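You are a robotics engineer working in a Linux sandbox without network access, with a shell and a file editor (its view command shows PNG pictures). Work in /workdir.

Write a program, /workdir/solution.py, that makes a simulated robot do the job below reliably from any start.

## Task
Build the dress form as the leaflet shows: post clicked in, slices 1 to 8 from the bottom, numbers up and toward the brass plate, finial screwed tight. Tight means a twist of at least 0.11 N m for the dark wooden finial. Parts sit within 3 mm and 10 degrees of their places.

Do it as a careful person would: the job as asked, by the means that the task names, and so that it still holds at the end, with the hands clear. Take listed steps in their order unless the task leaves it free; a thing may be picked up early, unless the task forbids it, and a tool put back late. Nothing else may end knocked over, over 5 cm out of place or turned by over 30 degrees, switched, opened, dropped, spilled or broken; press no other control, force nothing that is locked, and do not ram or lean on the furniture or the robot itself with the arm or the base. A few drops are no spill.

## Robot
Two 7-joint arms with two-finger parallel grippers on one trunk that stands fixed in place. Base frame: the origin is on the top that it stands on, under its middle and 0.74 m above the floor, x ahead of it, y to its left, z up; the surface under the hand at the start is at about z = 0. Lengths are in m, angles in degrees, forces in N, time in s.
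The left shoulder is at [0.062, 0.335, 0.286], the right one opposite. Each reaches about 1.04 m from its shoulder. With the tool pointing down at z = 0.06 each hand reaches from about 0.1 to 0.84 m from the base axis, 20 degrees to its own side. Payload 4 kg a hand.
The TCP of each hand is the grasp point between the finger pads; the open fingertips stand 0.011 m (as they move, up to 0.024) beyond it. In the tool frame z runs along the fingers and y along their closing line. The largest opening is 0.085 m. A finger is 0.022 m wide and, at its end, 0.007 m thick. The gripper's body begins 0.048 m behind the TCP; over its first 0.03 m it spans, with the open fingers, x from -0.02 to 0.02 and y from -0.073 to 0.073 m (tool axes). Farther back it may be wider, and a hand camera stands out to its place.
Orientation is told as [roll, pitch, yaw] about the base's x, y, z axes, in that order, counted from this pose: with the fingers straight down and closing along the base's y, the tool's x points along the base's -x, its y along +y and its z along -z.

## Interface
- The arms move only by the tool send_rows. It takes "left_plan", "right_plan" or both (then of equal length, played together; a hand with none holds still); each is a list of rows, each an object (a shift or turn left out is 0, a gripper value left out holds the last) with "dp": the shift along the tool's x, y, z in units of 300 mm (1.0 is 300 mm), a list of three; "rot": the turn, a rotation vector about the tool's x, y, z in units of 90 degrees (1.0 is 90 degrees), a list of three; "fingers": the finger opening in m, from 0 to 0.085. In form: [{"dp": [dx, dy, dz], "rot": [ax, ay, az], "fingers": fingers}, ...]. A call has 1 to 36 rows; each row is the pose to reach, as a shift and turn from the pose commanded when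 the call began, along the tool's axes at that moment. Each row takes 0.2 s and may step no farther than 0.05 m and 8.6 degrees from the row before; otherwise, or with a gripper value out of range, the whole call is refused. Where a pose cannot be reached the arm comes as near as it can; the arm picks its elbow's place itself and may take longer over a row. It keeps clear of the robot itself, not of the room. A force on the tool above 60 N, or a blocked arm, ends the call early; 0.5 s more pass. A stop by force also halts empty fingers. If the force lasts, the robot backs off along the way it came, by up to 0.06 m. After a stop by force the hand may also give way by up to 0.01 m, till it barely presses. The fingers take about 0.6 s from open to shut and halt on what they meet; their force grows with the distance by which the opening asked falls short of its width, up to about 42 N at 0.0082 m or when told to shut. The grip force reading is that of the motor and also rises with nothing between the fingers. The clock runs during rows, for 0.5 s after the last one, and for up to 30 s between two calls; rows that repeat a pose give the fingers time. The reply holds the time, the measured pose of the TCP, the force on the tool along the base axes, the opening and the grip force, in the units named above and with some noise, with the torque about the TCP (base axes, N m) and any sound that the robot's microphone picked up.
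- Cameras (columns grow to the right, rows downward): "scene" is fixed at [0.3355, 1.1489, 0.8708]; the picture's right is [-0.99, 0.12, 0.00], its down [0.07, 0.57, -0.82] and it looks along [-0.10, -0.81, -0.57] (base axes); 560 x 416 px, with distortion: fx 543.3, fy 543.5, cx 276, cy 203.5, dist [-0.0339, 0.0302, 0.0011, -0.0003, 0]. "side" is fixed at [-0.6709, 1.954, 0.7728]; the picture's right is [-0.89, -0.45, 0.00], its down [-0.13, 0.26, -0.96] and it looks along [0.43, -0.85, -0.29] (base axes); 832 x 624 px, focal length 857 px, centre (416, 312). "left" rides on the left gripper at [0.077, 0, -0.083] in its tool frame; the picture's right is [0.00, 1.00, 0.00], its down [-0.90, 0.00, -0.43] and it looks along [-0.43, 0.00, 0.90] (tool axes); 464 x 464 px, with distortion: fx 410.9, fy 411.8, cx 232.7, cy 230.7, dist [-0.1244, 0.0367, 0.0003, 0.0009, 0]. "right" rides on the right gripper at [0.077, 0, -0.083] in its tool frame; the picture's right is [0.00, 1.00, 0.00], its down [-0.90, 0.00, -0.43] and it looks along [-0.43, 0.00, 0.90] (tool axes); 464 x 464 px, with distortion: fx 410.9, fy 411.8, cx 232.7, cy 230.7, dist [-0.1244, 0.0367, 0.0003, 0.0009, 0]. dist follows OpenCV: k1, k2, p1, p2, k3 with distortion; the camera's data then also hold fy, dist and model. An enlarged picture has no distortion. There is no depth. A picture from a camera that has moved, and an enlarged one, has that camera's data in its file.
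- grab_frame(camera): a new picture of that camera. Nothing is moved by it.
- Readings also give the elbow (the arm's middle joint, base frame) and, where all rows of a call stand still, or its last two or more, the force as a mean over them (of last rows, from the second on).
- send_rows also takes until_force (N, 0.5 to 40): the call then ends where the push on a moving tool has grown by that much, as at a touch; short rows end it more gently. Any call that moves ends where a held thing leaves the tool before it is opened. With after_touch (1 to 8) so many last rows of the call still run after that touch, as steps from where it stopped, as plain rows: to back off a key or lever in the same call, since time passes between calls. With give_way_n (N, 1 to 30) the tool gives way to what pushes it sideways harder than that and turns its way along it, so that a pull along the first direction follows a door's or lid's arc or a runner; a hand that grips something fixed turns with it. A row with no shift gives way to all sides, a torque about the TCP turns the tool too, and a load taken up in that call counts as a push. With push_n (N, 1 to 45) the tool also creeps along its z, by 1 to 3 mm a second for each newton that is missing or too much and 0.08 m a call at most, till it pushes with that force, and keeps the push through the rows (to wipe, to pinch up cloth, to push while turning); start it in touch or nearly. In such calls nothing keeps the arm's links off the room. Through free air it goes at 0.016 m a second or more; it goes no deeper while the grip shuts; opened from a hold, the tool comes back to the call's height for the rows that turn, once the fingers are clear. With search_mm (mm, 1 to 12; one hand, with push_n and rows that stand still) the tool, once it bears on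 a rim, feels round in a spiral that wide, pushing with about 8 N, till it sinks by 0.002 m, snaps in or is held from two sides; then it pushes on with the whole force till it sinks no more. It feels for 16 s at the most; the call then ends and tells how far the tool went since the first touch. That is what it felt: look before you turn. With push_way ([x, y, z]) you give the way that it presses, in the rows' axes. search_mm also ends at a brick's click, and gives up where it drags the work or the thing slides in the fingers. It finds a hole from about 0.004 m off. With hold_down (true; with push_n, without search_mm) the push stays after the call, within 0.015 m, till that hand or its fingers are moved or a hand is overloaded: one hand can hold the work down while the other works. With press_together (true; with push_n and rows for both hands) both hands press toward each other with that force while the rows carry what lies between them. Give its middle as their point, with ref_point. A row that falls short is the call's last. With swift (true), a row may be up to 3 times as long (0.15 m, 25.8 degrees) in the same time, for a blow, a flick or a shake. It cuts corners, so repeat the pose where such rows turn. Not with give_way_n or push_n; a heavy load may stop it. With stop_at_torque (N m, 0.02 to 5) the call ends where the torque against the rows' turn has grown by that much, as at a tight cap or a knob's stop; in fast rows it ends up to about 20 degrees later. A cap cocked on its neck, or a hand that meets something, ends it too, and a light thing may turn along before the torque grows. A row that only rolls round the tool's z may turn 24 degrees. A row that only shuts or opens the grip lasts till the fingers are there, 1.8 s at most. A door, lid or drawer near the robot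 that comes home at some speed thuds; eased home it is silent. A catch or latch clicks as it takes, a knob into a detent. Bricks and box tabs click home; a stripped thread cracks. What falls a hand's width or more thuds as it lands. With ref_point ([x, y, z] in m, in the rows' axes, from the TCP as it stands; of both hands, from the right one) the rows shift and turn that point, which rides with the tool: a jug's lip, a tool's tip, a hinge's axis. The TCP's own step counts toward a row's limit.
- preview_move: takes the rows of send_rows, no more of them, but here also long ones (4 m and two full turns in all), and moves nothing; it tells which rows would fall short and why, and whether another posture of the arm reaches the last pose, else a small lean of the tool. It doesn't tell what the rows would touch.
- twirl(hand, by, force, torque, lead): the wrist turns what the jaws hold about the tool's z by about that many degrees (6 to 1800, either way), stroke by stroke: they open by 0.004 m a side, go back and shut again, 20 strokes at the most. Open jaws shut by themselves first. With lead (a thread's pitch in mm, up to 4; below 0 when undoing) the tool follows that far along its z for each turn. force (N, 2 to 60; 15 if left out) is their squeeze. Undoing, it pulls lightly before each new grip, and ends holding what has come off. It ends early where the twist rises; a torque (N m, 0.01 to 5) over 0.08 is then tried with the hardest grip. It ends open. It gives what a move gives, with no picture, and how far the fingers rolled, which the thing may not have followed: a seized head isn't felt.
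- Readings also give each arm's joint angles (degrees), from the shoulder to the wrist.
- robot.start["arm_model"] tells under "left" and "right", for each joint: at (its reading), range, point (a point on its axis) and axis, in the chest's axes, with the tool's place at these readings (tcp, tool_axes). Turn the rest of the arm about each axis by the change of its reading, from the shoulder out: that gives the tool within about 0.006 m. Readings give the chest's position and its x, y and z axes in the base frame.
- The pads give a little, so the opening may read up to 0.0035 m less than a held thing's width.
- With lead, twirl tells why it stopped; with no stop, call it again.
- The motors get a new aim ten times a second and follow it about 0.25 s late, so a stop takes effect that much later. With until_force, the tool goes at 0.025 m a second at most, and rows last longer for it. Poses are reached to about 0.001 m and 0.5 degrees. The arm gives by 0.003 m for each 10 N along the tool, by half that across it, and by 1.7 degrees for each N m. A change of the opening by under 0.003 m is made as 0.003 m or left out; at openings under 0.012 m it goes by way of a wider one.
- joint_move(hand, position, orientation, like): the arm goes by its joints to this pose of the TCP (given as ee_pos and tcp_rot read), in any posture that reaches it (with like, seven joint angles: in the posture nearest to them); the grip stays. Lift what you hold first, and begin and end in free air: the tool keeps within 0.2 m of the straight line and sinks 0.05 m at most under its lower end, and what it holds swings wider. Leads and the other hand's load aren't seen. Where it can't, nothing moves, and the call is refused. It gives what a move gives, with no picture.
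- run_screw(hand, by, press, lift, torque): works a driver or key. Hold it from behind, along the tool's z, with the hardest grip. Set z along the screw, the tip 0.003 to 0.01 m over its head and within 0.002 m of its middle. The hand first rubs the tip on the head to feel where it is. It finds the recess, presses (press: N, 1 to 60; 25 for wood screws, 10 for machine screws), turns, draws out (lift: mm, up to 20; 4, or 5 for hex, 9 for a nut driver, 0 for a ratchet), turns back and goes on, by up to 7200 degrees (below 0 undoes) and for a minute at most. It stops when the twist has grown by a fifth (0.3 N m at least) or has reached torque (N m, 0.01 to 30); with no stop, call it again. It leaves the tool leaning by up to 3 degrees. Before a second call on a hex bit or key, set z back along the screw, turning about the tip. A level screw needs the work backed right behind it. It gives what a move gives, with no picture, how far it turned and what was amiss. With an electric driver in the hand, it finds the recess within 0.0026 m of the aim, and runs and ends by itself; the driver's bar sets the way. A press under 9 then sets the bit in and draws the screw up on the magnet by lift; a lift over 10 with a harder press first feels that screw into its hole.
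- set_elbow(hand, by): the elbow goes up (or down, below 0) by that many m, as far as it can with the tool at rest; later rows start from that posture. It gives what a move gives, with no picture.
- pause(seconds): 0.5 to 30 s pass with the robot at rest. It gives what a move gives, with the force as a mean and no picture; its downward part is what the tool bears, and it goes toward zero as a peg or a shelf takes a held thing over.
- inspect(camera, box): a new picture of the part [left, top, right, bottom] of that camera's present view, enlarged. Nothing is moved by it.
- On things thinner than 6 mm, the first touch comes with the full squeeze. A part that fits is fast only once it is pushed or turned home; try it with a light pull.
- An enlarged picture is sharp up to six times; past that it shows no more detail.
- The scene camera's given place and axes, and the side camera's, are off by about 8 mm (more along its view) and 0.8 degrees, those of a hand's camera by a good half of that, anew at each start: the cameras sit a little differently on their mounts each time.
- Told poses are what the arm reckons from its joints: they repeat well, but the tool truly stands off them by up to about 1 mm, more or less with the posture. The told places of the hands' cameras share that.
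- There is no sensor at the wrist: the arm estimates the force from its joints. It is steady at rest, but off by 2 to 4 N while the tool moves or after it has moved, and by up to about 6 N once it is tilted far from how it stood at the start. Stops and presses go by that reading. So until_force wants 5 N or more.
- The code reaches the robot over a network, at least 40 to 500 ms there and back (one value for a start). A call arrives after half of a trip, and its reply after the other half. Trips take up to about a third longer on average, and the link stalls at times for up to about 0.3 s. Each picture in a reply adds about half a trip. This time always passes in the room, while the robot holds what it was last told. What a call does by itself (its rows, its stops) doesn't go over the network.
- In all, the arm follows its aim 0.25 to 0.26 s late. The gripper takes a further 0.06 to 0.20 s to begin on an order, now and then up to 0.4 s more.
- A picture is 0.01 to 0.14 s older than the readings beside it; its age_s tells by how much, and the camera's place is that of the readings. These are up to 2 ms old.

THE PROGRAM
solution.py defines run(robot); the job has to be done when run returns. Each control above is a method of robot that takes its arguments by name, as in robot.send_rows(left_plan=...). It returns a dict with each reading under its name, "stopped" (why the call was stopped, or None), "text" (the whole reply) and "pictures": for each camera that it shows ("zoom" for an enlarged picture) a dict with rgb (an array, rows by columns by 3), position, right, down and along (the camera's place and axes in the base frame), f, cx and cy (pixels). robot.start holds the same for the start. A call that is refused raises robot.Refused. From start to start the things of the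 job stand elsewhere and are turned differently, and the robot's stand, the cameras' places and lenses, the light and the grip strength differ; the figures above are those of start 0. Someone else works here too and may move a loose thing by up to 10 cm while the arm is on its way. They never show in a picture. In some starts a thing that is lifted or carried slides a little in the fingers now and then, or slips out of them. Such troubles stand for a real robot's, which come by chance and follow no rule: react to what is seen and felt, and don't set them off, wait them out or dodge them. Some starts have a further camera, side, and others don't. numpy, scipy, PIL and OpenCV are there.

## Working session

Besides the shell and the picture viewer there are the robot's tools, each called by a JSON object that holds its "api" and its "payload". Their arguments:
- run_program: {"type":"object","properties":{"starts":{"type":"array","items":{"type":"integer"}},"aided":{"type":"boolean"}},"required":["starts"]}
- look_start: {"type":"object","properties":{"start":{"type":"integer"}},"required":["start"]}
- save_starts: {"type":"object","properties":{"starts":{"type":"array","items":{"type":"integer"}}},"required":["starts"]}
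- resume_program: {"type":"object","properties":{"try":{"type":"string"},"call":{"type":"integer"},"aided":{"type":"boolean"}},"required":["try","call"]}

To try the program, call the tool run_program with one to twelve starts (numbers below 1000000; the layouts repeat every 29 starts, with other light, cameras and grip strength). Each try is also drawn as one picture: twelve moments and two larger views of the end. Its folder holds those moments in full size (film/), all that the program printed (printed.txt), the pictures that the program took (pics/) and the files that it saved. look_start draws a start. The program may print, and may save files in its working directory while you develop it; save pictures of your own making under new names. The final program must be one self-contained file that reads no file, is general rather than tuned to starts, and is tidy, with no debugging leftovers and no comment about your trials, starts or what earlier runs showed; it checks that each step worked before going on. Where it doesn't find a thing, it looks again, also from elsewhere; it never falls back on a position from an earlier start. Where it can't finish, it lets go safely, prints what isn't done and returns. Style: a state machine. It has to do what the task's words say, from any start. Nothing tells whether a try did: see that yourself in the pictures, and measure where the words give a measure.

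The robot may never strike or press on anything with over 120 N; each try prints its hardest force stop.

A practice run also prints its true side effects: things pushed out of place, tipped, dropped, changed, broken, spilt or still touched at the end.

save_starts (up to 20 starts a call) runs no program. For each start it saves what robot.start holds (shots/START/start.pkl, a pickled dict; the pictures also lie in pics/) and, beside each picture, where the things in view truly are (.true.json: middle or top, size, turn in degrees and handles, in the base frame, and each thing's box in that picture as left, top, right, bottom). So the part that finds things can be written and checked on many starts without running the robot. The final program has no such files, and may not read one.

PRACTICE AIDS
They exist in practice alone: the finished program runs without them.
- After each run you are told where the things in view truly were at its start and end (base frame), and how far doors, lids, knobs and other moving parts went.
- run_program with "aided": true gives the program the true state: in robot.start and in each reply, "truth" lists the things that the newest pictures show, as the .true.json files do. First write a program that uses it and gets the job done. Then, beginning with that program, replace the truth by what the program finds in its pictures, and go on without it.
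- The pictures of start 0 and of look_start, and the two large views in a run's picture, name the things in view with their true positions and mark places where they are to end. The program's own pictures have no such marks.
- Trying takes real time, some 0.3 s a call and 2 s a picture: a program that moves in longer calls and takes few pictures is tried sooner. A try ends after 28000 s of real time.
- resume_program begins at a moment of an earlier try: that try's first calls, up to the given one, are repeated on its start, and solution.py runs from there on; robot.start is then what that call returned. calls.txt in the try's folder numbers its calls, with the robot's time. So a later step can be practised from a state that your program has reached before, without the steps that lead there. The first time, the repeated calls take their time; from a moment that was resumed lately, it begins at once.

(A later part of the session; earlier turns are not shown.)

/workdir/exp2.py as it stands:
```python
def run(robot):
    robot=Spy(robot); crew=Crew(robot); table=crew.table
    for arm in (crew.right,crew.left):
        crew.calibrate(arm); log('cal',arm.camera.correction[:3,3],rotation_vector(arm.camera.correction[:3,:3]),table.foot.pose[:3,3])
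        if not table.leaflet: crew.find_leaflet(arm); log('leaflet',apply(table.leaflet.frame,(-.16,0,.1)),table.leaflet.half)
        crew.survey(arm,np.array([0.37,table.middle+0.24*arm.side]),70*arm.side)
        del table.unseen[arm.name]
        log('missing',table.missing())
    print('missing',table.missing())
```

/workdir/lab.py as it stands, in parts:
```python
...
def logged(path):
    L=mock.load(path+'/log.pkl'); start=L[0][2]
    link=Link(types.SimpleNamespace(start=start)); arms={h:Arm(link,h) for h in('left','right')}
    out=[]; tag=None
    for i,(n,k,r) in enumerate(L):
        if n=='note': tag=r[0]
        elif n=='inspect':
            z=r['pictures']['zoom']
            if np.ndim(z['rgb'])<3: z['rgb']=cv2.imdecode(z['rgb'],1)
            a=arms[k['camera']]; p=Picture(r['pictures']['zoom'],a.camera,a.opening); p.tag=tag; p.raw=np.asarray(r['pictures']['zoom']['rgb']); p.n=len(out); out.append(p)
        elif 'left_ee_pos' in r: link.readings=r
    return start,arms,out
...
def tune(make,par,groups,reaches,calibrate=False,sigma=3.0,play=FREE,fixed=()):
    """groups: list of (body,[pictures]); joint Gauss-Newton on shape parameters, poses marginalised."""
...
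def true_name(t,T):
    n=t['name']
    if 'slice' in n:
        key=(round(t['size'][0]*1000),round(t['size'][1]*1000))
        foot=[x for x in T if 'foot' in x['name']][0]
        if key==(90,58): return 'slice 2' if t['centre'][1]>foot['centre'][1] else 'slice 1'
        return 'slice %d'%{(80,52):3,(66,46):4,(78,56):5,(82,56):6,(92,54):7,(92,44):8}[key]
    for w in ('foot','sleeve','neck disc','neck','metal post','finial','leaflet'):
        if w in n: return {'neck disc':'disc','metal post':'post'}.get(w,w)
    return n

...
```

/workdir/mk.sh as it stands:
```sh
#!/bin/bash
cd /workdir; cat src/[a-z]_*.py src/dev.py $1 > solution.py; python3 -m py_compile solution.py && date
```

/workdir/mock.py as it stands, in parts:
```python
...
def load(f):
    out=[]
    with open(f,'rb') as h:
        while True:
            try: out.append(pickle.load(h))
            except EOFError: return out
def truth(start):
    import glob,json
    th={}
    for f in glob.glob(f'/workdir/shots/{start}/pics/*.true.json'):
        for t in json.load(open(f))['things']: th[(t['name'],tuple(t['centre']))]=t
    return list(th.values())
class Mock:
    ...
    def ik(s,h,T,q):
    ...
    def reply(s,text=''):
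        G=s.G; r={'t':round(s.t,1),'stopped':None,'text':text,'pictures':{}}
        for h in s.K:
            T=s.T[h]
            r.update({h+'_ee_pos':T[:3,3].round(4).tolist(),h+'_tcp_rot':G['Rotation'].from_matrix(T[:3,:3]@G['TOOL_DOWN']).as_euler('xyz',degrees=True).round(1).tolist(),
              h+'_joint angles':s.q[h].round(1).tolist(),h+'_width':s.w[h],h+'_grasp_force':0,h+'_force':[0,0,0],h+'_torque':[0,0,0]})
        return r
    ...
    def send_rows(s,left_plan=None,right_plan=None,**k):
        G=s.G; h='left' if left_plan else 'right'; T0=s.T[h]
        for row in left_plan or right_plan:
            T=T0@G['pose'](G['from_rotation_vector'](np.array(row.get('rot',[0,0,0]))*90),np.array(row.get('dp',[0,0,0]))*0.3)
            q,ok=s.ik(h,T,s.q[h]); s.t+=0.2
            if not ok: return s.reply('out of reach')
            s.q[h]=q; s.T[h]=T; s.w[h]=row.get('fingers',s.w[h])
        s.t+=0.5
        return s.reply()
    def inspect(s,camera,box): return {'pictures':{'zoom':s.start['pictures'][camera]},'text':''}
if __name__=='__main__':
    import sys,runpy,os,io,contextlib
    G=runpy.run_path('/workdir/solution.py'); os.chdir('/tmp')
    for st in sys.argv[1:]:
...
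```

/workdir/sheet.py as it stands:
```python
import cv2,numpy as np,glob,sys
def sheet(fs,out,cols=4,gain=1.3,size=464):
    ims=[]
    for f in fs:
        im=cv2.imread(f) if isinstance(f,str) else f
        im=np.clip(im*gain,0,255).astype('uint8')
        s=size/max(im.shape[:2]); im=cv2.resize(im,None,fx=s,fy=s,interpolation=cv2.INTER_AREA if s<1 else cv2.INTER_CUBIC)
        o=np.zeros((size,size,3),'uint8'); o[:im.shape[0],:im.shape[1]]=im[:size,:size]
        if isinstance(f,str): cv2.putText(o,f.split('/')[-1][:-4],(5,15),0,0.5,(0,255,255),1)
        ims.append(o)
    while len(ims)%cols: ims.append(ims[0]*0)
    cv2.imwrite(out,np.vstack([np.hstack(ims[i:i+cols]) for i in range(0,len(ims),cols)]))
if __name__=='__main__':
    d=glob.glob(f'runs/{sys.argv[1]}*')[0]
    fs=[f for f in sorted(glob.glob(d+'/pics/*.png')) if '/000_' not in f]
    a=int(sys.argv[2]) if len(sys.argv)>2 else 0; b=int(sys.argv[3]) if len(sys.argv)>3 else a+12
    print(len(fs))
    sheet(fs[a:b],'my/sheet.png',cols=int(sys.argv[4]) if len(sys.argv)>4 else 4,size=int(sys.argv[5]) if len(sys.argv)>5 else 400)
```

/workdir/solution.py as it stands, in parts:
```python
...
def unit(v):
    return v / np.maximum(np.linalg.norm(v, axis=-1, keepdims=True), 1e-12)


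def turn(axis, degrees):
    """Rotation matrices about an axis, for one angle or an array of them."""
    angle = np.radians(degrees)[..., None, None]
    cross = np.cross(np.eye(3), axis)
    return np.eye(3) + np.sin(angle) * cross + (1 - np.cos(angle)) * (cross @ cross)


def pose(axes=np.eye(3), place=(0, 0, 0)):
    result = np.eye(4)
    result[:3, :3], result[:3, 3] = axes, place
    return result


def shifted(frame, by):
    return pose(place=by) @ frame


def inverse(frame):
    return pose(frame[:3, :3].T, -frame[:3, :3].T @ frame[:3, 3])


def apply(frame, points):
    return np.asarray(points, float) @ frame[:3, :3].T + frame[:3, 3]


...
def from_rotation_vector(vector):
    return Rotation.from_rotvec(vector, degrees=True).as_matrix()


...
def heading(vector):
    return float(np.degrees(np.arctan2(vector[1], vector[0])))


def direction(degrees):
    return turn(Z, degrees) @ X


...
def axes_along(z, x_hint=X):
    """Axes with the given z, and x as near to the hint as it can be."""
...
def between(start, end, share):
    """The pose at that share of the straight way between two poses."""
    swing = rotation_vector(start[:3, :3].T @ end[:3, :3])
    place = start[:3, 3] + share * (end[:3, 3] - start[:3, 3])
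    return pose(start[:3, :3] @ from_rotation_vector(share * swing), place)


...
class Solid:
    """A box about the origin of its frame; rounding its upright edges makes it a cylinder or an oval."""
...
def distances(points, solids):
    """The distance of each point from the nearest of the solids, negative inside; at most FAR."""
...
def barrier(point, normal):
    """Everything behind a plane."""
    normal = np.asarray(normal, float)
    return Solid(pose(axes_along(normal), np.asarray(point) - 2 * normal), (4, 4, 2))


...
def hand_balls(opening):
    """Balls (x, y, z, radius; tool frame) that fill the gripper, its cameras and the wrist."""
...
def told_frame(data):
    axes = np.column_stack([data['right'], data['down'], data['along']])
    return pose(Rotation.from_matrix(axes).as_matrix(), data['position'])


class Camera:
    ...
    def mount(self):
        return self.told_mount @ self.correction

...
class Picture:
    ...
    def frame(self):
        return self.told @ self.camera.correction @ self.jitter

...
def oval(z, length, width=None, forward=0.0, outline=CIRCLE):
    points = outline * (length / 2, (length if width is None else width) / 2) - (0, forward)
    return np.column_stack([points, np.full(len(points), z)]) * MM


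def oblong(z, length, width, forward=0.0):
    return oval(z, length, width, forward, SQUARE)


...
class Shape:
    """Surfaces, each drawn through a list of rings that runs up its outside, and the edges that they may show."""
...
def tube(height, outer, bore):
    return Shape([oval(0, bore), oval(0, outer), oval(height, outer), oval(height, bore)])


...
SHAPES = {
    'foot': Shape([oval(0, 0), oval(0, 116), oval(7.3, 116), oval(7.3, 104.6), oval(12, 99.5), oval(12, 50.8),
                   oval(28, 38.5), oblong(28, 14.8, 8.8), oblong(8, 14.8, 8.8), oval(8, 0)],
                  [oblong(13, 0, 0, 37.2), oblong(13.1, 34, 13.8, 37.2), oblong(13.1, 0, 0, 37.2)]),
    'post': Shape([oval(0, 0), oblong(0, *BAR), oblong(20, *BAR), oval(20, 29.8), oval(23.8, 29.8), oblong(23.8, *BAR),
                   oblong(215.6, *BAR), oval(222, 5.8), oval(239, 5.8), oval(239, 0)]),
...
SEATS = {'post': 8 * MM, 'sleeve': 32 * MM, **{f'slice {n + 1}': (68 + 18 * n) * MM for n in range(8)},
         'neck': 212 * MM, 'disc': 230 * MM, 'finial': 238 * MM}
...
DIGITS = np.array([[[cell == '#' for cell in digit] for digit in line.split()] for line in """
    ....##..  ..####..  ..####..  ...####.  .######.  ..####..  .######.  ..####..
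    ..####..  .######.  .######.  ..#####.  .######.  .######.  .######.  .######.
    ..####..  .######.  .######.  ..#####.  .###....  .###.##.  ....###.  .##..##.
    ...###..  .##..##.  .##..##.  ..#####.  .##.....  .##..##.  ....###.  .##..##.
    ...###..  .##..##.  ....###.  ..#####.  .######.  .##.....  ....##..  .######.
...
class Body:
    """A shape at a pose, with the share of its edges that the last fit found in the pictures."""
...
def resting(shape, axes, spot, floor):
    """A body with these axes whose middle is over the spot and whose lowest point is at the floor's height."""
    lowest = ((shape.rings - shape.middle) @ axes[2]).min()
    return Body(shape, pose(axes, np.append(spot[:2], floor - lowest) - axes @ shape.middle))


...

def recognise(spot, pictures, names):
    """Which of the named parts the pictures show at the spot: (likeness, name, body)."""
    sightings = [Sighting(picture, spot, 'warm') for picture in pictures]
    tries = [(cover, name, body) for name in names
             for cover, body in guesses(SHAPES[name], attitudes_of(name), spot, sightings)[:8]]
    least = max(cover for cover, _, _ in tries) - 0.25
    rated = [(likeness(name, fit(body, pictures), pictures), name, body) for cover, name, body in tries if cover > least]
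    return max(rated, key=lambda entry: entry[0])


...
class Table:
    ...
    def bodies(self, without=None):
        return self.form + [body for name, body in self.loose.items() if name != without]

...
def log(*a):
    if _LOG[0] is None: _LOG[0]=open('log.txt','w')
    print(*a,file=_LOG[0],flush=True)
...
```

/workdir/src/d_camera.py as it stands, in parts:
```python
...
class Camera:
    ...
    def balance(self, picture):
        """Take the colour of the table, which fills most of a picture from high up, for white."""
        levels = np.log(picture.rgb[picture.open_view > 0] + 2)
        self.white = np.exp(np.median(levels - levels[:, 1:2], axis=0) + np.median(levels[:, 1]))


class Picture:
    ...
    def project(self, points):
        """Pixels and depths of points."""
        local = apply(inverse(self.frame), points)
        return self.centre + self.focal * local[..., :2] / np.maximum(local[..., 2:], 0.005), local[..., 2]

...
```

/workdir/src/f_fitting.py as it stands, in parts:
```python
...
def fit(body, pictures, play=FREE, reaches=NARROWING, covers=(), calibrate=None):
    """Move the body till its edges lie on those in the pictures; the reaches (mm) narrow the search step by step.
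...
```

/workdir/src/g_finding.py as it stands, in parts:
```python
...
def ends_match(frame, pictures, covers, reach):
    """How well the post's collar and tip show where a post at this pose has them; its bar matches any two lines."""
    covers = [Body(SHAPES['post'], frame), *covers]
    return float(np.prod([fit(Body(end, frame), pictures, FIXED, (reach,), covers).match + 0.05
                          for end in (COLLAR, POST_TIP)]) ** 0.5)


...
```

```bash
cd /workdir && cat > world.py <<'E'
"""A drawn stand-in for the room: my own shapes, flat shading, crude grip and seat rules. For finding logic bugs."""
import mock, numpy as np, cv2, types, sys, runpy, os, time, traceback
def names(T):
    foot=[x for x in T if 'foot' in x['name']][0]; out={}
    for t in T:
        n=t['name']
        if 'slice' in n:
            key=(round(t['size'][0]*1000),round(t['size'][1]*1000))
            n=('slice 2' if t['centre'][1]>foot['centre'][1] else 'slice 1') if key==(90,58) else 'slice %d'%{(80,52):3,(66,46):4,(78,56):5,(82,56):6,(92,54):7,(92,44):8}[key]
        else:
            for w in ('foot','sleeve','neck disc','neck','metal post','finial board','post board','finial','leaflet'):
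                if w in n: n={'neck disc':'disc','metal post':'post'}.get(w,w); break
        out[n]=t
    return out
COL={'foot':(22,22,24),'post':(95,95,98),'sleeve':(62,36,29),'finial':(62,36,29),'disc':(135,105,40),'pale':(150,112,72),'board':(58,92,72),'table':(150,148,145)}
class World(mock.Mock):
    def __init__(s,G,start,render=True):
        super().__init__(G,start); g=s.g=types.SimpleNamespace(**G); T=names(s.start['truth']); s.rng=np.random.default_rng(start); s.render=render
        s.B={}; s.fixed=[]; s.held={h:None for h in s.K}; s.built=[]; s.worst={}; s.turns=0
        def box(frame,l,w,h): return g.Body(g.Shape([g.oval(0,0),g.oblong(0,l,w),g.oblong(h,l,w),g.oval(h,0)]),frame)
        bs=[T.get('finial board'),T.get('post board')]
        c=[None if b is None else np.array(b['centre']) for b in bs]
        if c[0] is None: c[0]=c[1]-(0,.45,0)
        if c[1] is None: c[1]=c[0]+(0,.45,0)
        s.boards=[box(g.pose(place=(*x[:2],0)),260,260,8) for x in c]
        s.holder=g.Body(g.SHAPES['holder'],g.pose(g.turn(g.Z,-90),(c[1][0]+.092,c[1][1]+.06,.008)))
        s.pegs=[g.Body(g.tube(9,5,0),g.pose(place=(c[0][0]+.09,c[0][1]+dy,.008))) for dy in (-.03,.09)]
        L=T['leaflet']; s.leaf=g.pose(g.turn(g.Z,L['yaw']+90)@g.axes_along((-.863,0,.505),g.Z),(L['centre'][0]-.099,L['centre'][1],0))
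        s.leafsolid=g.Solid(s.leaf@g.pose(place=(.15,0,-.1)),(.15,.21,.1))
        s.tex=cv2.resize(cv2.GaussianBlur((s.rng.random((42,30))>.6).astype('f4'),(0,0),.3),(600,840),interpolation=cv2.INTER_NEAREST)
        for n,t in T.items():
            if n in g.SHAPES and t['tilt']<=1: s.B[n]=g.resting(g.SHAPES[n],g.turn(g.Z,t['yaw']),np.array(t['centre']),t['foot_top_z'][0])
        for n,t in T.items():
            if n in g.SHAPES and t['tilt']>1:
                sh=g.SHAPES[n]; opts=[]
                for k in (np.arange(0,360,90) if n=='post' else np.arange(0,360,15)):
                    A=g.turn(g.direction(t['yaw']+k),t['tilt'])@g.turn(g.Z,t['yaw'])
                    b=g.Body(sh,g.pose(A,np.array(t['centre'])-A@sh.middle))
                    d=g.distances(g.apply(b.pose,sh.points),[x for o in [*s.B.values(),*s.boards,s.holder] for x in o.solids]+[s.leafsolid])
                    opts.append((np.minimum(d,0).sum(),len(opts),b))
                s.B[n]=max(opts)[2]
        s.mount={h:g.inverse(s.T[h])@g.told_frame(s.start['pictures'][h]) for h in s.K}
        s.err={h:g.pose(g.from_rotation_vector(s.rng.normal(size=3)*.2),s.rng.normal(size=3)*.003) for h in s.K}
    def things(s): return [(b,'board') for b in s.boards]+[(b,'pale') for b in [s.holder,*s.pegs]]+[(b,n) for n,b in s.B.items()]
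    def inspect(s,camera,box):
        g=s.g; told=s.T[camera]@s.mount[camera]; C=told@s.err[camera]; k=464/(box[2]-box[0])
        if k<1.01: f,cx,cy=381.3,233.3,230.7
        else:
            mid=(np.array(box[:2])+box[2:])/2-(232.7,230.7); f=400*k; cx,cy=231.5-mid/411*(1+.124*(mid@mid)/411**2)*f
        data=dict(position=told[:3,3],right=told[:3,0],down=told[:3,1],along=told[:3,2],f=f,cx=cx,cy=cy,rgb=np.zeros((464,464,3),'u1'))
        s.t+=.3
        if s.render: data['rgb']=s.draw(C,f,cx,cy,camera)
        return {'pictures':{'zoom':data},'text':''}
    def draw(s,C,f,cx,cy,camera):
        g=s.g; N=464; u,v=np.meshgrid((np.arange(N)-cx)/f,(np.arange(N)-cy)/f); D=np.stack([u,v,np.ones_like(u)],2); W=D@C[:3,:3].T; eye=C[:3,3]
        depth=np.where(W[...,2]<-1e-3,eye[2]/np.maximum(-W[...,2],1e-3),9); img=np.zeros((N,N,3),'f4')+COL['table']
        iv=g.inverse(s.leaf); e=g.apply(iv,eye); w=W@iv[:3,:3].T; t=-e[2]/np.where(np.abs(w[...,2])<1e-6,1e-6,w[...,2]); p=e+w*t[...,None]
        m=(t>0)&(t<depth)&(p[...,0]>0)&(p[...,0]<.3)&(np.abs(p[...,1])<.21)
        img[m]=(165-130*s.tex[((p[m,1]+.21)*1999).astype(int),(p[m,0]*1999).astype(int)])[:,None]; depth[m]=t[m]
        light=g.unit(np.array([.3,.4,.85]))
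        for b,n in s.things():
            rel=g.inverse(C)@b.pose; Q=g.apply(rel,b.shape.quads); Nn=b.shape.normals@rel[:3,:3].T; off=(Q[:,0]*Nn).sum(1)
            px=Q[...,:2]/np.maximum(Q[...,2:],.005)*f+(cx,cy); lo=np.clip(np.floor(px.min(1)),0,N).astype(int); hi=np.clip(np.ceil(px.max(1))+1,0,N).astype(int)
            wn=b.shape.normals@b.pose[:3,:3].T; shade=.72+.3*(wn@light)
            inner=((b.shape.quads.mean(1)[:,:2]*b.shape.normals[:,:2]).sum(1)<-1e-4); shade[inner]*=.45
            for i in np.flatnonzero((off<-1e-9)&(hi>lo).all(1)&(Q[...,2].min(1)>.005)):
                (a,c),(a2,c2)=lo[i],hi[i]; mk=np.zeros((c2-c,a2-a),'u1'); cv2.fillConvexPoly(mk,np.int32(np.round((px[i]-lo[i])*16)),1,shift=4)
                d=D[c:c2,a:a2]; z=np.clip(off[i]/np.minimum(d@Nn[i],-1e-6),Q[i,:,2].min(),Q[i,:,2].max()); m=(mk>0)&(z<depth[c:c2,a:a2])
                col=np.array(COL.get(n,COL['pale']),'f4')*shade[i]
                if n=='foot' and abs(b.shape.quads[i,:,2].mean()-.01305)<2e-4: col=np.array(COL['disc'],'f4')
                depth[c:c2,a:a2][m]=z[m]; img[c:c2,a:a2][m]=col
                if n.startswith('slice') and b.shape.normals[i,2]>.99:
                    loc=g.apply(g.inverse(rel),d[m]*z[m][:,None])*1000; sz=.68 if n[-1]=='8' else 1
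                    ix=np.floor(loc[:,0]/sz+4).astype(int); iy=np.floor((-loc[:,1]-6.1)/sz).astype(int); ok=(ix>=0)&(ix<8)&(iy>=0)&(iy<13)
                    ink=np.zeros(len(ix)); ink[ok]=g.DIGITS[int(n[-1])-1][iy[ok],ix[ok]]; img[c:c2,a:a2][m]=col*(1-.8*ink[:,None])
        B=g.hand_balls(s.w[camera]); L=g.apply(g.inverse(C)@s.T[camera],B[:,:3])
        for p,r in zip(L,B[:,3]):
            if p[2]>2*r:
                mk=cv2.circle(np.zeros((N,N),'u1'),np.int32(p[:2]/p[2]*f+(cx,cy)),int(f*r/p[2]),1,-1); img[(mk>0)&(depth>p[2])]=28
        return np.clip(cv2.GaussianBlur(img,(0,0),.8)+s.rng.normal(size=img.shape)*1.5,0,255).astype('u1')
    def support(s,n):
        """How far the held part may still sink."""
        g=s.g; b=s.B[n]; foot=s.B['foot'].pose
        if b.tilt<6 and np.linalg.norm((b.pose-foot)[:2,3])<.012:
            on=np.linalg.norm((b.pose-foot)[:2,3])<.002
            if n=='post': return b.pose[2,3]-(.008 if on else .028)
            if not on and b.pose[2,3]>.244: return b.pose[2,3]-.247
            return b.pose[2,3]-(.246-.001*s.turns/360 if n=='finial' else g.SEATS[n])
        P=g.apply(b.pose,b.shape.points); return g.distances(P,[x for o in s.boards for x in o.solids]+[g.barrier((0,0,0),g.Z)]).min()
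    def fingers(s,h,w):
        g=s.g
        if s.held[h]:
            n,_,hw=s.held[h]
            if w<=hw: return
            s.held[h]=None; b=s.B[n]; foot=s.B['foot'].pose
            if b.tilt<6 and np.linalg.norm((b.pose-foot)[:2,3])<.003:
                yaw=g.heading((g.inverse(foot)@b.pose)[:3,0]); z=b.pose[2,3]-s.support(n)
                b.pose=foot@g.pose(g.turn(g.Z,yaw if n in g.ROUND else 180*round(yaw/180)),(0,0,z))
                if n not in s.built: s.built.append(n)
                if n.startswith('slice') and abs(yaw)>5: print('   WRONG YAW',n,yaw)
            else:
                A=b.pose[:3,:3]
                if min(b.tilt,180-b.tilt)<(25 if n!='post' else 0): A=g.axes_along(g.Z*np.sign(A[2,2]),A[:,0])
                b.pose=g.pose(A,b.middle-A@b.shape.middle); b.pose[2,3]-=s.support(n)
        elif w<s.w[h]:
            for n,b in s.B.items():
                P=g.apply(g.inverse(s.T[h])@b.pose,g.surface(b.shape) if hasattr(g,'surface') else b.shape.points); P=P[(np.abs(P[:,0])<.011)&(np.abs(P[:,2]-.004)<.019)&(np.abs(P[:,1])<s.w[h]/2+.001)]
                if len(P) and np.ptp(P[:,1])>w:
                    b.pose=g.shifted(b.pose,-s.T[h][:3,1]*(P[:,1].max()+P[:,1].min())/2); s.w[h]=np.ptp(P[:,1]); s.held[h]=(n,g.inverse(s.T[h])@b.pose,s.w[h]); return
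        s.w[h]=w
    def moved(s,h):
        g=s.g; n=None
        if s.held[h]: n=s.held[h][0]; s.B[n].pose=s.T[h]@s.held[h][1]
        B=g.hand_balls(s.w[h]); P=g.apply(s.T[h],B[:,:3])
        for b,m in s.things():
            if m!=n and np.linalg.norm(b.middle-s.T[h][:3,3])<.4:
                gap=(g.distances(P,b.solids)-B[:,3]).min()
                if gap<-.0015 and gap<s.worst.get(m,(0,))[0]: s.worst[m]=(round(gap,4),round(s.t))
    def reply(s,text='',stopped=None):
        r=super().reply(text); r['stopped']=stopped
        for h in s.K: r[h+'_grasp_force']=30 if s.held[h] else 0
        return r
    def joint_move(s,hand,**k):
        super().joint_move(hand,**k); s.moved(hand); return s.reply()
    def send_rows(s,left_plan=None,right_plan=None,until_force=None,push_n=None,**k):
        g=s.g; h='left' if left_plan else 'right'; T0=s.T[h]; s.t+=.5
        for row in left_plan or right_plan:
            T=T0@g.pose(g.from_rotation_vector(np.array(row.get('rot',[0,0,0]))*90),np.array(row.get('dp',[0,0,0]))*0.3)
            if push_n: T=g.shifted(T,(0,0,-.03))
            stop=None
            if s.held[h] and T[2,3]<s.T[h][2,3]-1e-4:
                room=s.support(s.held[h][0]); drop=s.T[h][2,3]-T[2,3]
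                if drop>room and room>-.002: T=g.between(s.T[h],T,max(room,0)/drop); stop='touch'
            q,ok=s.ik(h,T,s.q[h]); s.t+=0.2
            if not ok: return s.reply('out of reach')
            s.q[h]=q; s.T[h]=T; s.moved(h)
            if stop and (until_force or push_n): return s.reply('A click was heard.' if push_n else '',None if push_n else stop)
            if 'fingers' in row: s.fingers(h,row['fingers'])
        return s.reply()
    def pause(s,seconds): s.t+=seconds; return s.reply()
    def twirl(s,hand,by,**k):
        s.turns=min(s.turns+by,2900); s.B['finial'].pose[2,3]=.246-s.turns/360000; s.held[hand]=None; s.w[hand]=.036
        if 'finial' not in s.built: s.built.append('finial')
        return s.reply('It ended: the twist rose to 0.15 N m' if s.turns>=2900 else '')
if __name__=='__main__':
    G=runpy.run_path('/workdir/solution.py'); os.makedirs(f'/tmp/w{sys.argv[1]}',exist_ok=True); os.chdir(f'/tmp/w{sys.argv[1]}')
    for st in sys.argv[1:]:
        m=World(G,int(st)); t0=time.time()
        try: G['run'](m)
        except Exception: print(''.join(traceback.format_exc().splitlines(True)[-7:]))
        print(st,'t',round(m.t),'cpu',round(time.time()-t0),'built',len(m.built),m.worst,flush=True)
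E
export OMP_NUM_THREADS=1 OPENBLAS_NUM_THREADS=1; ./mk.sh exp2.py; (python3 world.py 0 &  python3 world.py 26; wait)
```

```text
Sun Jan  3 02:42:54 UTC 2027
missing ['post']
26 t 114 cpu 85 built 0 {}
missing []
0 t 120 cpu 86 built 0 {}
```

{"api": "run_program", "payload": {"starts": [17,26,28]}}

```text
start 17: the program ran to its end; ended at 165 s after 77 calls; force stops 0; side effects: none; picture: runs/010_start17/film.png
truly, at the start (base frame, m): dress form foot middle [0.325, -0.028, 0.014], turned -85.0 degrees; long dark sleeve middle [0.512, 0.18, 0.022], turned -97.0 degrees; dress form slice middle [0.255, -0.34, 0.017], turned 89.0 degrees; dress form slice middle [0.361, 0.258, 0.017], turned 90.0 degrees; dress form slice middle [0.271, 0.133, 0.017], turned -82.0 degrees; dress form slice middle [0.37, -0.167, 0.017], turned -8.0 degrees; dress form slice middle [0.266, 0.258, 0.017], turned -96.0 degrees; dress form slice middle [0.365, -0.32, 0.017], turned 81.0 degrees; dress form slice middle [0.359, 0.132, 0.017], turned -86.0 degrees; dress form slice middle [0.237, -0.178, 0.017], turned 146.0 degrees; short pale neck middle [0.463, -0.399, 0.014], turned -157.0 degrees; brass neck disc middle [0.494, -0.245, 0.01], turned 163.0 degrees; flat metal post middle [0.503, 0.043, 0.01], turned -7.0 degrees; dark wooden finial middle [0.474, -0.149, 0.022], turned 33.0 degrees; dress form leaflet middle [0.623, -0.03, 0.133], turned -90.0 degrees; finial board middle [0.358, -0.257, 0.009], turned -91.0 degrees
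truly, at the end (base frame, m): dress form foot middle [0.325, -0.028, 0.014], turned -85.0 degrees; long dark sleeve middle [0.512, 0.18, 0.022], turned -97.0 degrees; dress form slice middle [0.255, -0.34, 0.017], turned 89.0 degrees; dress form slice middle [0.361, 0.258, 0.017], turned 90.0 degrees; dress form slice middle [0.271, 0.133, 0.017], turned -82.0 degrees; dress form slice middle [0.37, -0.167, 0.017], turned -8.0 degrees; dress form slice middle [0.266, 0.258, 0.017], turned -96.0 degrees; dress form slice middle [0.365, -0.32, 0.017], turned 81.0 degrees; dress form slice middle [0.359, 0.132, 0.017], turned -86.0 degrees; dress form slice middle [0.237, -0.178, 0.017], turned 146.0 degrees; short pale neck middle [0.463, -0.399, 0.014], turned -157.0 degrees; brass neck disc middle [0.494, -0.245, 0.01], turned 163.0 degrees; flat metal post middle [0.503, 0.043, 0.01], turned -7.0 degrees; dark wooden finial middle [0.474, -0.149, 0.022], turned 33.0 degrees; post board middle [0.358, 0.195, 0.016], turned -90.0 degrees
missing []

start 26: the program ran to its end; ended at 172 s after 81 calls; force stops 0; side effects: none; picture: runs/010_start26/film.png
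truly, at the start (base frame, m): dress form foot middle [0.316, -0.081, 0.014], turned -179.0 degrees; long dark sleeve middle [0.473, 0.262, 0.026], turned -19.0 degrees; dress form slice middle [0.254, -0.413, 0.017], turned 144.0 degrees; dress form slice middle [0.361, 0.208, 0.017], turned 90.0 degrees; dress form slice middle [0.241, 0.057, 0.017], turned 32.0 degrees; dress form slice middle [0.361, -0.242, 0.017], turned -100.0 degrees; dress form slice middle [0.265, 0.167, 0.017], turned 15.0 degrees; dress form slice middle [0.39, -0.357, 0.017], turned -67.0 degrees; dress form slice middle [0.411, 0.06, 0.017], turned 115.0 degrees; dress form slice middle [0.27, -0.242, 0.017], turned -84.0 degrees; short pale neck middle [0.487, -0.406, 0.017], turned -41.0 degrees; brass neck disc middle [0.462, -0.162, 0.008], turned 70.0 degrees; flat metal post middle [0.45, 0.205, 0.132], turned -90.0 degrees; dark wooden finial middle [0.477, -0.292, 0.022], turned -55.0 degrees; post board middle [0.358, 0.145, 0.016], turned -90.0 degrees; dress form leaflet middle [0.615, -0.106, 0.133], turned -91.0 degrees
truly, at the end (base frame, m): dress form foot middle [0.316, -0.081, 0.014], turned -179.0 degrees; long dark sleeve middle [0.473, 0.262, 0.026], turned -19.0 degrees; dress form slice middle [0.254, -0.413, 0.017], turned 144.0 degrees; dress form slice middle [0.361, 0.208, 0.017], turned 90.0 degrees; dress form slice middle [0.241, 0.057, 0.017], turned 32.0 degrees; dress form slice middle [0.361, -0.242, 0.017], turned -100.0 degrees; dress form slice middle [0.265, 0.167, 0.017], turned 15.0 degrees; dress form slice middle [0.39, -0.357, 0.017], turned -67.0 degrees; dress form slice middle [0.411, 0.06, 0.017], turned 115.0 degrees; dress form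 slice middle [0.27, -0.242, 0.017], turned -84.0 degrees; short pale neck middle [0.487, -0.406, 0.017], turned -41.0 degrees; brass neck disc middle [0.462, -0.162, 0.008], turned 70.0 degrees; flat metal post middle [0.45, 0.205, 0.132], turned -90.0 degrees; dark wooden finial middle [0.477, -0.292, 0.022], turned -55.0 degrees; post board middle [0.358, 0.145, 0.016], turned -90.0 degrees
missing ['post']

start 28: the program ran to its end; ended at 181 s after 76 calls; force stops 0; side effects: none; picture: runs/010_start28/film.png
truly, at the start (base frame, m): dress form foot middle [0.254, -0.079, 0.014], turned 172.0 degrees; long dark sleeve middle [0.373, 0.042, 0.026], turned 83.0 degrees; dress form slice middle [0.18, -0.393, 0.017], turned -140.0 degrees; dress form slice middle [0.293, 0.256, 0.017], turned -103.0 degrees; dress form slice middle [0.263, 0.073, 0.017], turned -86.0 degrees; dress form slice middle [0.31, -0.231, 0.017], turned -101.0 degrees; dress form slice middle [0.166, 0.169, 0.014], turned -94.0 degrees; dress form slice middle [0.32, -0.346, 0.017], turned -154.0 degrees; dress form slice middle [0.359, 0.115, 0.017], turned -172.0 degrees; dress form slice middle [0.23, -0.235, 0.017], turned -82.0 degrees; short pale neck middle [0.415, -0.418, 0.017], turned 151.0 degrees; brass neck disc middle [0.426, -0.367, 0.012], turned 166.0 degrees; flat metal post middle [0.454, 0.211, 0.01], turned 1.0 degrees; dark wooden finial middle [0.422, -0.264, 0.022], turned -134.0 degrees; dress form leaflet middle [0.577, -0.044, 0.133], turned -91.0 degrees; post board middle [0.308, 0.145, 0.016], turned -90.0 degrees
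truly, at the end (base frame, m): dress form foot middle [0.254, -0.079, 0.014], turned 172.0 degrees; long dark sleeve middle [0.373, 0.042, 0.026], turned 83.0 degrees; dress form slice middle [0.18, -0.393, 0.017], turned -140.0 degrees; dress form slice middle [0.293, 0.256, 0.017], turned -103.0 degrees; dress form slice middle [0.263, 0.073, 0.017], turned -86.0 degrees; dress form slice middle [0.31, -0.231, 0.017], turned -101.0 degrees; dress form slice middle [0.166, 0.169, 0.014], turned -94.0 degrees; dress form slice middle [0.32, -0.346, 0.017], turned -154.0 degrees; dress form slice middle [0.359, 0.115, 0.017], turned -172.0 degrees; dress form slice middle [0.23, -0.235, 0.017], turned -82.0 degrees; short pale neck middle [0.415, -0.418, 0.017], turned 151.0 degrees; brass neck disc middle [0.426, -0.367, 0.012], turned 166.0 degrees; flat metal post middle [0.454, 0.211, 0.01], turned 1.0 degrees; dark wooden finial middle [0.422, -0.264, 0.022], turned -134.0 degrees; post board middle [0.308, 0.145, 0.016], turned -90.0 degrees; dress form leaflet middle [0.577, -0.044, 0.133], turned -91.0 degrees
missing []
```

```bash
cd /workdir && cat > replay.py <<'E'
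"""Replay a run's logged replies through a solution file."""
import mock, runpy, sys, os, numpy as np, cv2, types
class End(BaseException): pass
class Replay:
    class Refused(Exception): pass
    def __init__(s,path):
        s.L=[e for e in mock.load(path+'/log.pkl') if e[0]!='note']; s.start=s.L[0][2]; s.i=0
    def __getattr__(s,name):
        def call(**k):
            s.i+=1
            if s.i>=len(s.L): raise End('log ended')
            n,kk,r=s.L[s.i]
            if n=='refused': raise s.Refused(r['text'])
            if n!=name: raise End(f'call {s.i}: {name} but log has {n}')
            if n=='inspect' and np.ndim(r['pictures']['zoom']['rgb'])<3: r['pictures']['zoom']['rgb']=cv2.imdecode(r['pictures']['zoom']['rgb'],1)
            return r
        return call
def replay(path,hook=None,file='/workdir/solution.py'):
    G=runpy.run_path(file); g=G['run'].__globals__; R=Replay(os.path.abspath(path)); os.chdir('/tmp'); keep={'pics':[]}
    init=g['Crew'].__init__
    def ci(s,*a): init(s,*a); keep['crew']=s
    g['Crew'].__init__=ci
    pi=g['Picture'].__init__
    def pin(s,data,*a): pi(s,data,*a); s.raw=np.asarray(data['rgb']); s.n=len(keep['pics']); keep['pics'].append(s)
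    g['Picture'].__init__=pin
    if hook: hook(g)
    try: G['run'](R)
    except End as e: print(e)
    os.chdir('/workdir'); return g,keep['crew'],keep['pics']
E
cat > t12.py <<'E'
import replay,sys,world,mock,numpy as np,time,cv2,lab
st=int(sys.argv[2])
def hook(g):
    rec=g['recognise']
    def r(*a):
        t=time.time(); o=rec(*a); print('  rec',o[1],round(o[0],2),'m',round(o[2].match,2),len(a[1]),'t',round(time.time()-t,1)); return o
    g['recognise']=r
g,crew,P=replay.replay(f'runs/{sys.argv[1]}_start{st}',hook); T=world.names(mock.truth(st)); out=[]
for n,b in crew.table.loose.items():
    if n in T: out.append(f"{n} {np.round((b.middle-T[n]['centre'])*1000,1)} t{b.tilt:.0f}/{T[n]['tilt']} y{(g['heading'](b.pose[:3,0])-T[n]['yaw']+180)%360-180:.0f}")
    else: out.append(f'{n} {b.pose[:3,3]} m{b.match:.2f} t{b.tilt:.0f}')
print('; '.join(out)); print('clutter',[(c.frame[:3,3].round(3).tolist(),round(c.half[0],3)) for c in crew.table.clutter],'boards',len(crew.table.boards))
W=[p for p in P if p.focal<400]; 
lab.sheet([lab.draw(p,crew.table.bodies()) for p in W[-4:]],f'my/s{st}.png',cols=2,gain=1,size=700)
E
export OMP_NUM_THREADS=1 OPENBLAS_NUM_THREADS=1; python3 t12.py 010 26 > /tmp/a & python3 t12.py 010 17 > /tmp/b; wait; python3 t12.py 010 28 > /tmp/c; cat /tmp/a; tail -2 /tmp/b;  tail -2 /tmp/c; grep -h rec /tmp/b /tmp/c | awk '{printf "%s ",$0}' | sed 's/rec//g; s/  */ /g'
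```

```text
  rec slice 1 0.79 m 0.79 2 t 4.3
  rec slice 6 0.92 m 0.92 2 t 4.1
  rec slice 4 0.91 m 0.91 2 t 3.6
  rec slice 8 0.77 m 0.83 2 t 3.5
  rec neck 0.89 m 0.89 2 t 1.8
  rec disc 0.89 m 0.89 2 t 1.4
  rec finial 0.75 m 0.75 2 t 1.4
  rec sleeve 0.17 m 0.34 2 t 0.6
  rec slice 2 0.89 m 0.89 2 t 2.8
  rec slice 5 0.93 m 0.93 2 t 2.0
  rec slice 7 0.91 m 0.91 2 t 1.6
  rec slice 3 0.83 m 0.83 2 t 1.2
  rec disc 0.87 m 0.87 2 t 0.5
  rec sleeve 0.89 m 0.89 2 t 0.4
  rec holder 0.34 m 0.34 2 t 0.4
  rec holder 0.46 m 0.46 2 t 0.4
missing ['post']
slice 1 [-1.8  0.   0.4] t1/0 y-1; slice 6 [-0.4 -0.6  0.3] t0/0 y-0; slice 4 [-1.4  0.1  0.1] t0/0 y-0; slice 8 [-1.6  0.2 -0.6] t0/0 y-0; neck [-0.5 -0.2 -1.9] t0/0 y42; finial [-1.   0.8 -2.7] t94/94 y89; slice 2 [-0.9 -0.1  0.4] t1/0 y0; slice 5 [-0.8  0.3  0.8] t0/0 y0; slice 7 [-0.8  0.2 -0.4] t0/0 y-0; slice 3 [-1.3 -1.2 -1.7] t1/0 y-0; disc [0.2 0.2 0.9] t17/17 y-69; sleeve [-0.7  0.8 -1.2] t0/0 y17; holder [0.4521 0.2038 0.0029] m0.46 t10
clutter [] boards 2
slice 1 [ 0.4 -1.2  0.7] t0/0 y0; slice 6 [-0.5 -0.7  0.1] t0/0 y0; slice 4 [-0.6 -1.   0.5] t0/0 y0; slice 8 [-1.3 -1.5 -0.6] t0/0 y0; disc [-0.3  0.2 -0.5] t24/24 y-168; neck [ 0.2 -0.8 -2. ] t22/22 y168; slice 2 [-0.4 -0.5  0.5] t0/0 y-0; slice 5 [-0.5 -0.1  0.7] t0/0 y0; slice 7 [-0.4 -0.2  0.2] t0/0 y-0; slice 3 [-0.9 -1.2 -0.6] t1/0 y-0; holder [0.4526 0.2545 0.0032] m0.50 t4; sleeve [ 0.8 -1.  -1. ] t53/53 y116; finial [-0.3 -1.5 -0.2] t95/94 y-86; post [ 0.3 -0.4 -1.1] t93/93 y179
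clutter [([0.449, -0.175, 0.008], np.float64(0.004))] boards 2
slice 1 [-0.8  1.3  1.6] t0/0 y0; slice 6 [-0.2  0.4  0.6] t0/0 y0; slice 4 [-0.8  1.5  0.8] t0/0 y-0; slice 8 [-1.   1.8 -0. ] t0/0 y-0; disc [-0.2  0.6  1.3] t3/0 y-169; neck [-0.4  0.6 -0.5] t0/0 y-150; finial [-0.   1.2 -1.2] t95/94 y89; sleeve [ 0.6 -1.2  2.7] t11/0 y-98; slice 2 [-0.2 -0.6 -0.5] t1/0 y-0; slice 5 [-0.5 -0.6 -0.3] t15/15 y-0; slice 7 [ 0.  -0.8 -0.1] t0/0 y-0; slice 3 [-0.1 -1.2 -0.8] t0/0 y-0; holder [0.4033 0.2051 0.0055] m0.46 t8; post [ 0.7 -0.8 -2.9] t93/93 y1
clutter [([0.399, -0.22, 0.008], np.float64(0.004))] boards 2
 slice 1 0.82 m 0.82 2 t 4.4 slice 6 0.92 m 0.92 2 t 4.8 slice 4 0.93 m 0.93 2 t 3.8 slice 8 0.69 m 0.84 2 t 3.3 disc 0.91 m 0.91 2 t 1.7 neck 0.91 m 0.91 2 t 1.4 finial 0.79 m 0.79 2 t 1.2 slice 2 0.87 m 0.87 2 t 2.7 slice 5 0.94 m 0.94 2 t 2.1 slice 7 0.9 m 0.9 2 t 2.0 slice 3 0.9 m 0.9 2 t 2.0 holder 0.5 m 0.5 2 t 1.3 sleeve 0.88 m 0.88 2 t 0.8 finial 0.76 m 0.76 2 t 0.5 slice 1 0.83 m 0.83 2 t 4.2 slice 6 0.93 m 0.93 2 t 3.9 slice 4 0.9 m 0.9 2 t 4.0 slice 8 0.77 m 0.84 2 t 4.1 disc 0.85 m 0.85 2 t 1.8 neck 0.89 m 0.89 2 t 1.4 finial 0.76 m 0.76 2 t 1.1 sleeve 0.57 m 0.57 2 t 1.4 slice 2 0.87 m 0.87 2 t 2.1 slice 5 0.91 m 0.91 2 t 1.7 slice 7 0.93 m 0.93 2 t 1.2 slice 3 0.9 m 0.9 2 t 0.8 holder 0.46 m 0.46 2 t 0.5 
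```

```bash
cd /workdir && cat > t13.py <<'E'
import lab,pickle,re
from lab import *
def cal(run):
    start,arms,P=logged(run)
    for l in open(run+'/log.txt'):
        if l.startswith('cal'):
            v=[float(x) for x in re.findall(r'-?\d+\.\d*(?:e-?\d+)?',l)]; arms[l.split()[1] if l.split()[1] in arms else ('right' if not arms['right'].calibrated else 'left')].camera.correction=pose(from_rotation_vector(v[3:6]),v[:3]); arms['right'].calibrated=True
    for h,a in arms.items():
        ps=[p for p in P if p.camera is a.camera]
        if ps: a.camera.balance(ps[0])
    return start,arms,P
if __name__=='__main__':
    ims=[]
    for st,c in ((17,(.45,.255,.02)),(26,(.45,.205,.02)),(28,(.40,.205,.02))):
        start,arms,P=cal(f'runs/010_start{st}')
        Q=[p for p in P if p.focal>1200 and np.linalg.norm(p.project(np.array(c))[0]-232)<90][:3]
        print([p.n for p in Q]); ims+=[p.raw[...,::-1] for p in Q]
        if st==26: ims+=[p.raw[...,::-1] for p in P if p.focal<400][-2:]
    sheet(ims,'my/sheet.png',cols=5,size=380)
E
python3 t13.py
```

```text
[39, 47]
[43, 44, 52]
[41, 47]
```

View /workdir/my/sheet.png

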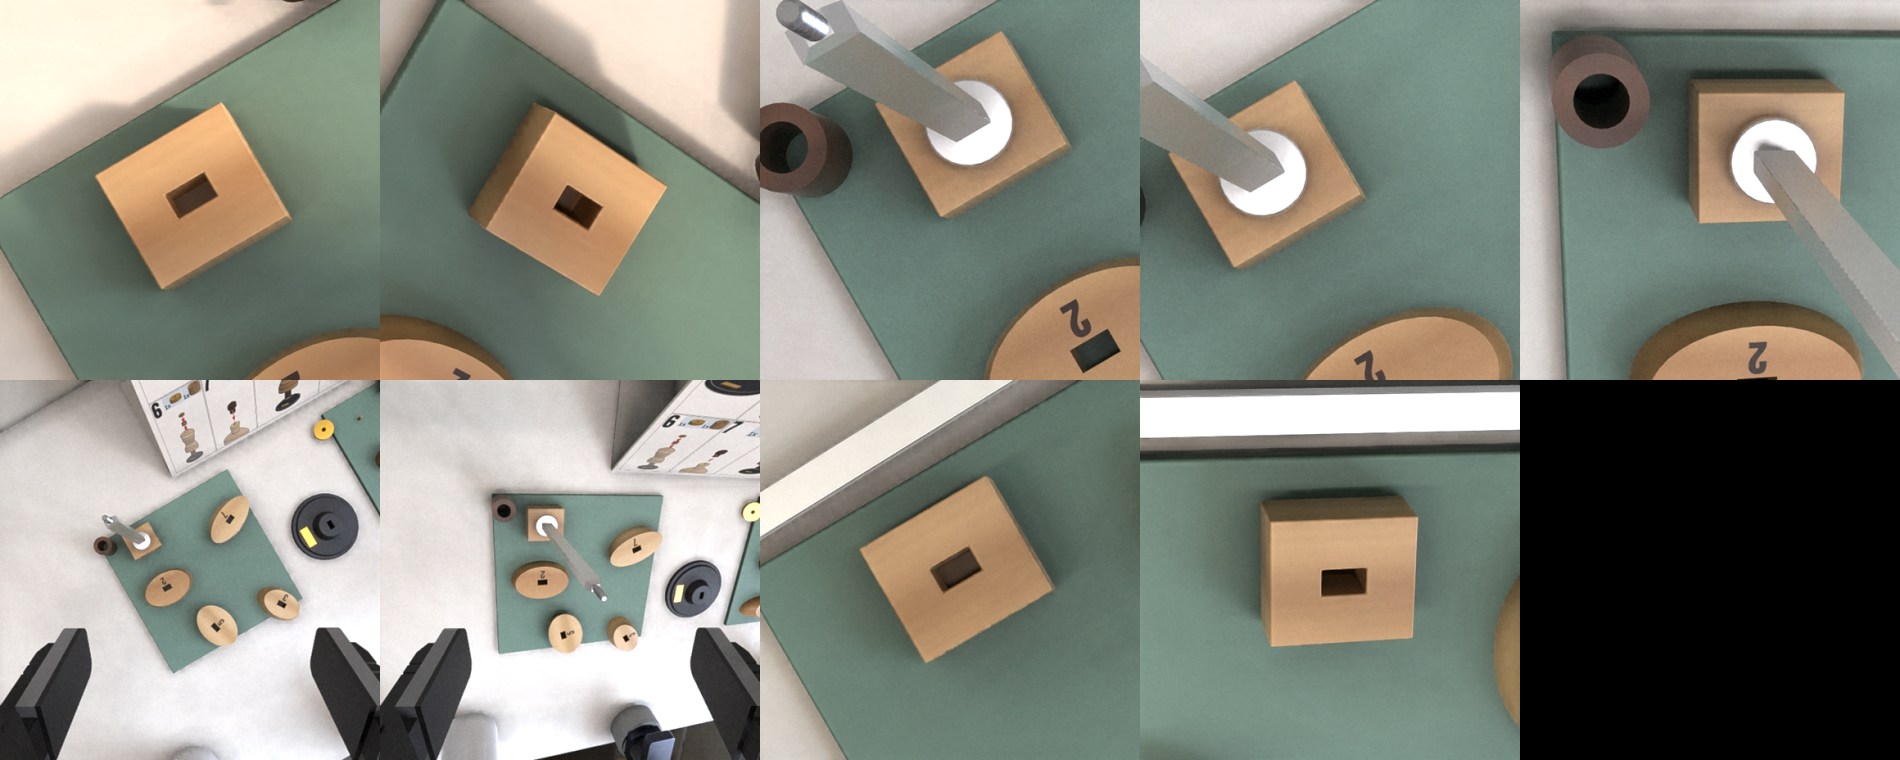

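```bash
cd /workdir && cat > t14.py <<'E'
from t13 import *
def make(l,w,h,a,b): return Shape([oval(0,0),oblong(0,l,w),oblong(h,l,w),oblong(h,a,b),oblong(3,a,b),oval(3,0)])
par=dict(l=50.1,w=44.1,h=23.1,a=15.3,b=9.3); gr=[]
for st,c,ns in ((17,(.45,.255,.008),(39,47)),(28,(.40,.205,.008),(41,47))):
    start,arms,P=cal(f'runs/010_start{st}'); b=Body(make(**par),pose(turn(Z,-90),c)); gr.append((b,[P[i] for i in ns]))
par=tune(make,par,gr,(3,2,1.5,1,.7,.5,.5),play=(.03,.03,.002,.1,.1,10))
for b,_ in gr: print(b.pose[:3,3])
start,arms,P=cal('runs/010_start26')
h=fit(Body(make(**par),pose(turn(Z,-90),(.45,.205,.008))),[P[43],P[52]]); print(h.pose[:3,3],h.match)
W=[p for p in P if p.focal<400][-2:]
b=Body(SHAPES['post'],pose(turn(Z,-90),(.45,.205,.012))); fit(b,W,covers=[h]); print(b.pose[:3,3],b.tilt,b.match,ends_match(b.pose,W,[h],.6))
ims=[draw(p,[g[0]]) for g in gr for p in g[1]]+[draw(p,[b,h]) for p in W]
sheet(ims,'my/sheet.png',cols=3,size=500,gain=1)
E
python3 t14.py
```

```text
l=50.12(0.11) w=45.03(0.10) h=22.88(0.16) a=15.49(0.10) b=9.52(0.07) match [0.92 0.93]
[0.4504 0.2547 0.0071]
[0.4006 0.2045 0.007 ]
[0.4498 0.2055 0.007 ] 0.6954236849042533
[0.4505 0.2057 0.0114] 0.1882730000808369 0.7740865758509344 0.6805403822201314
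```

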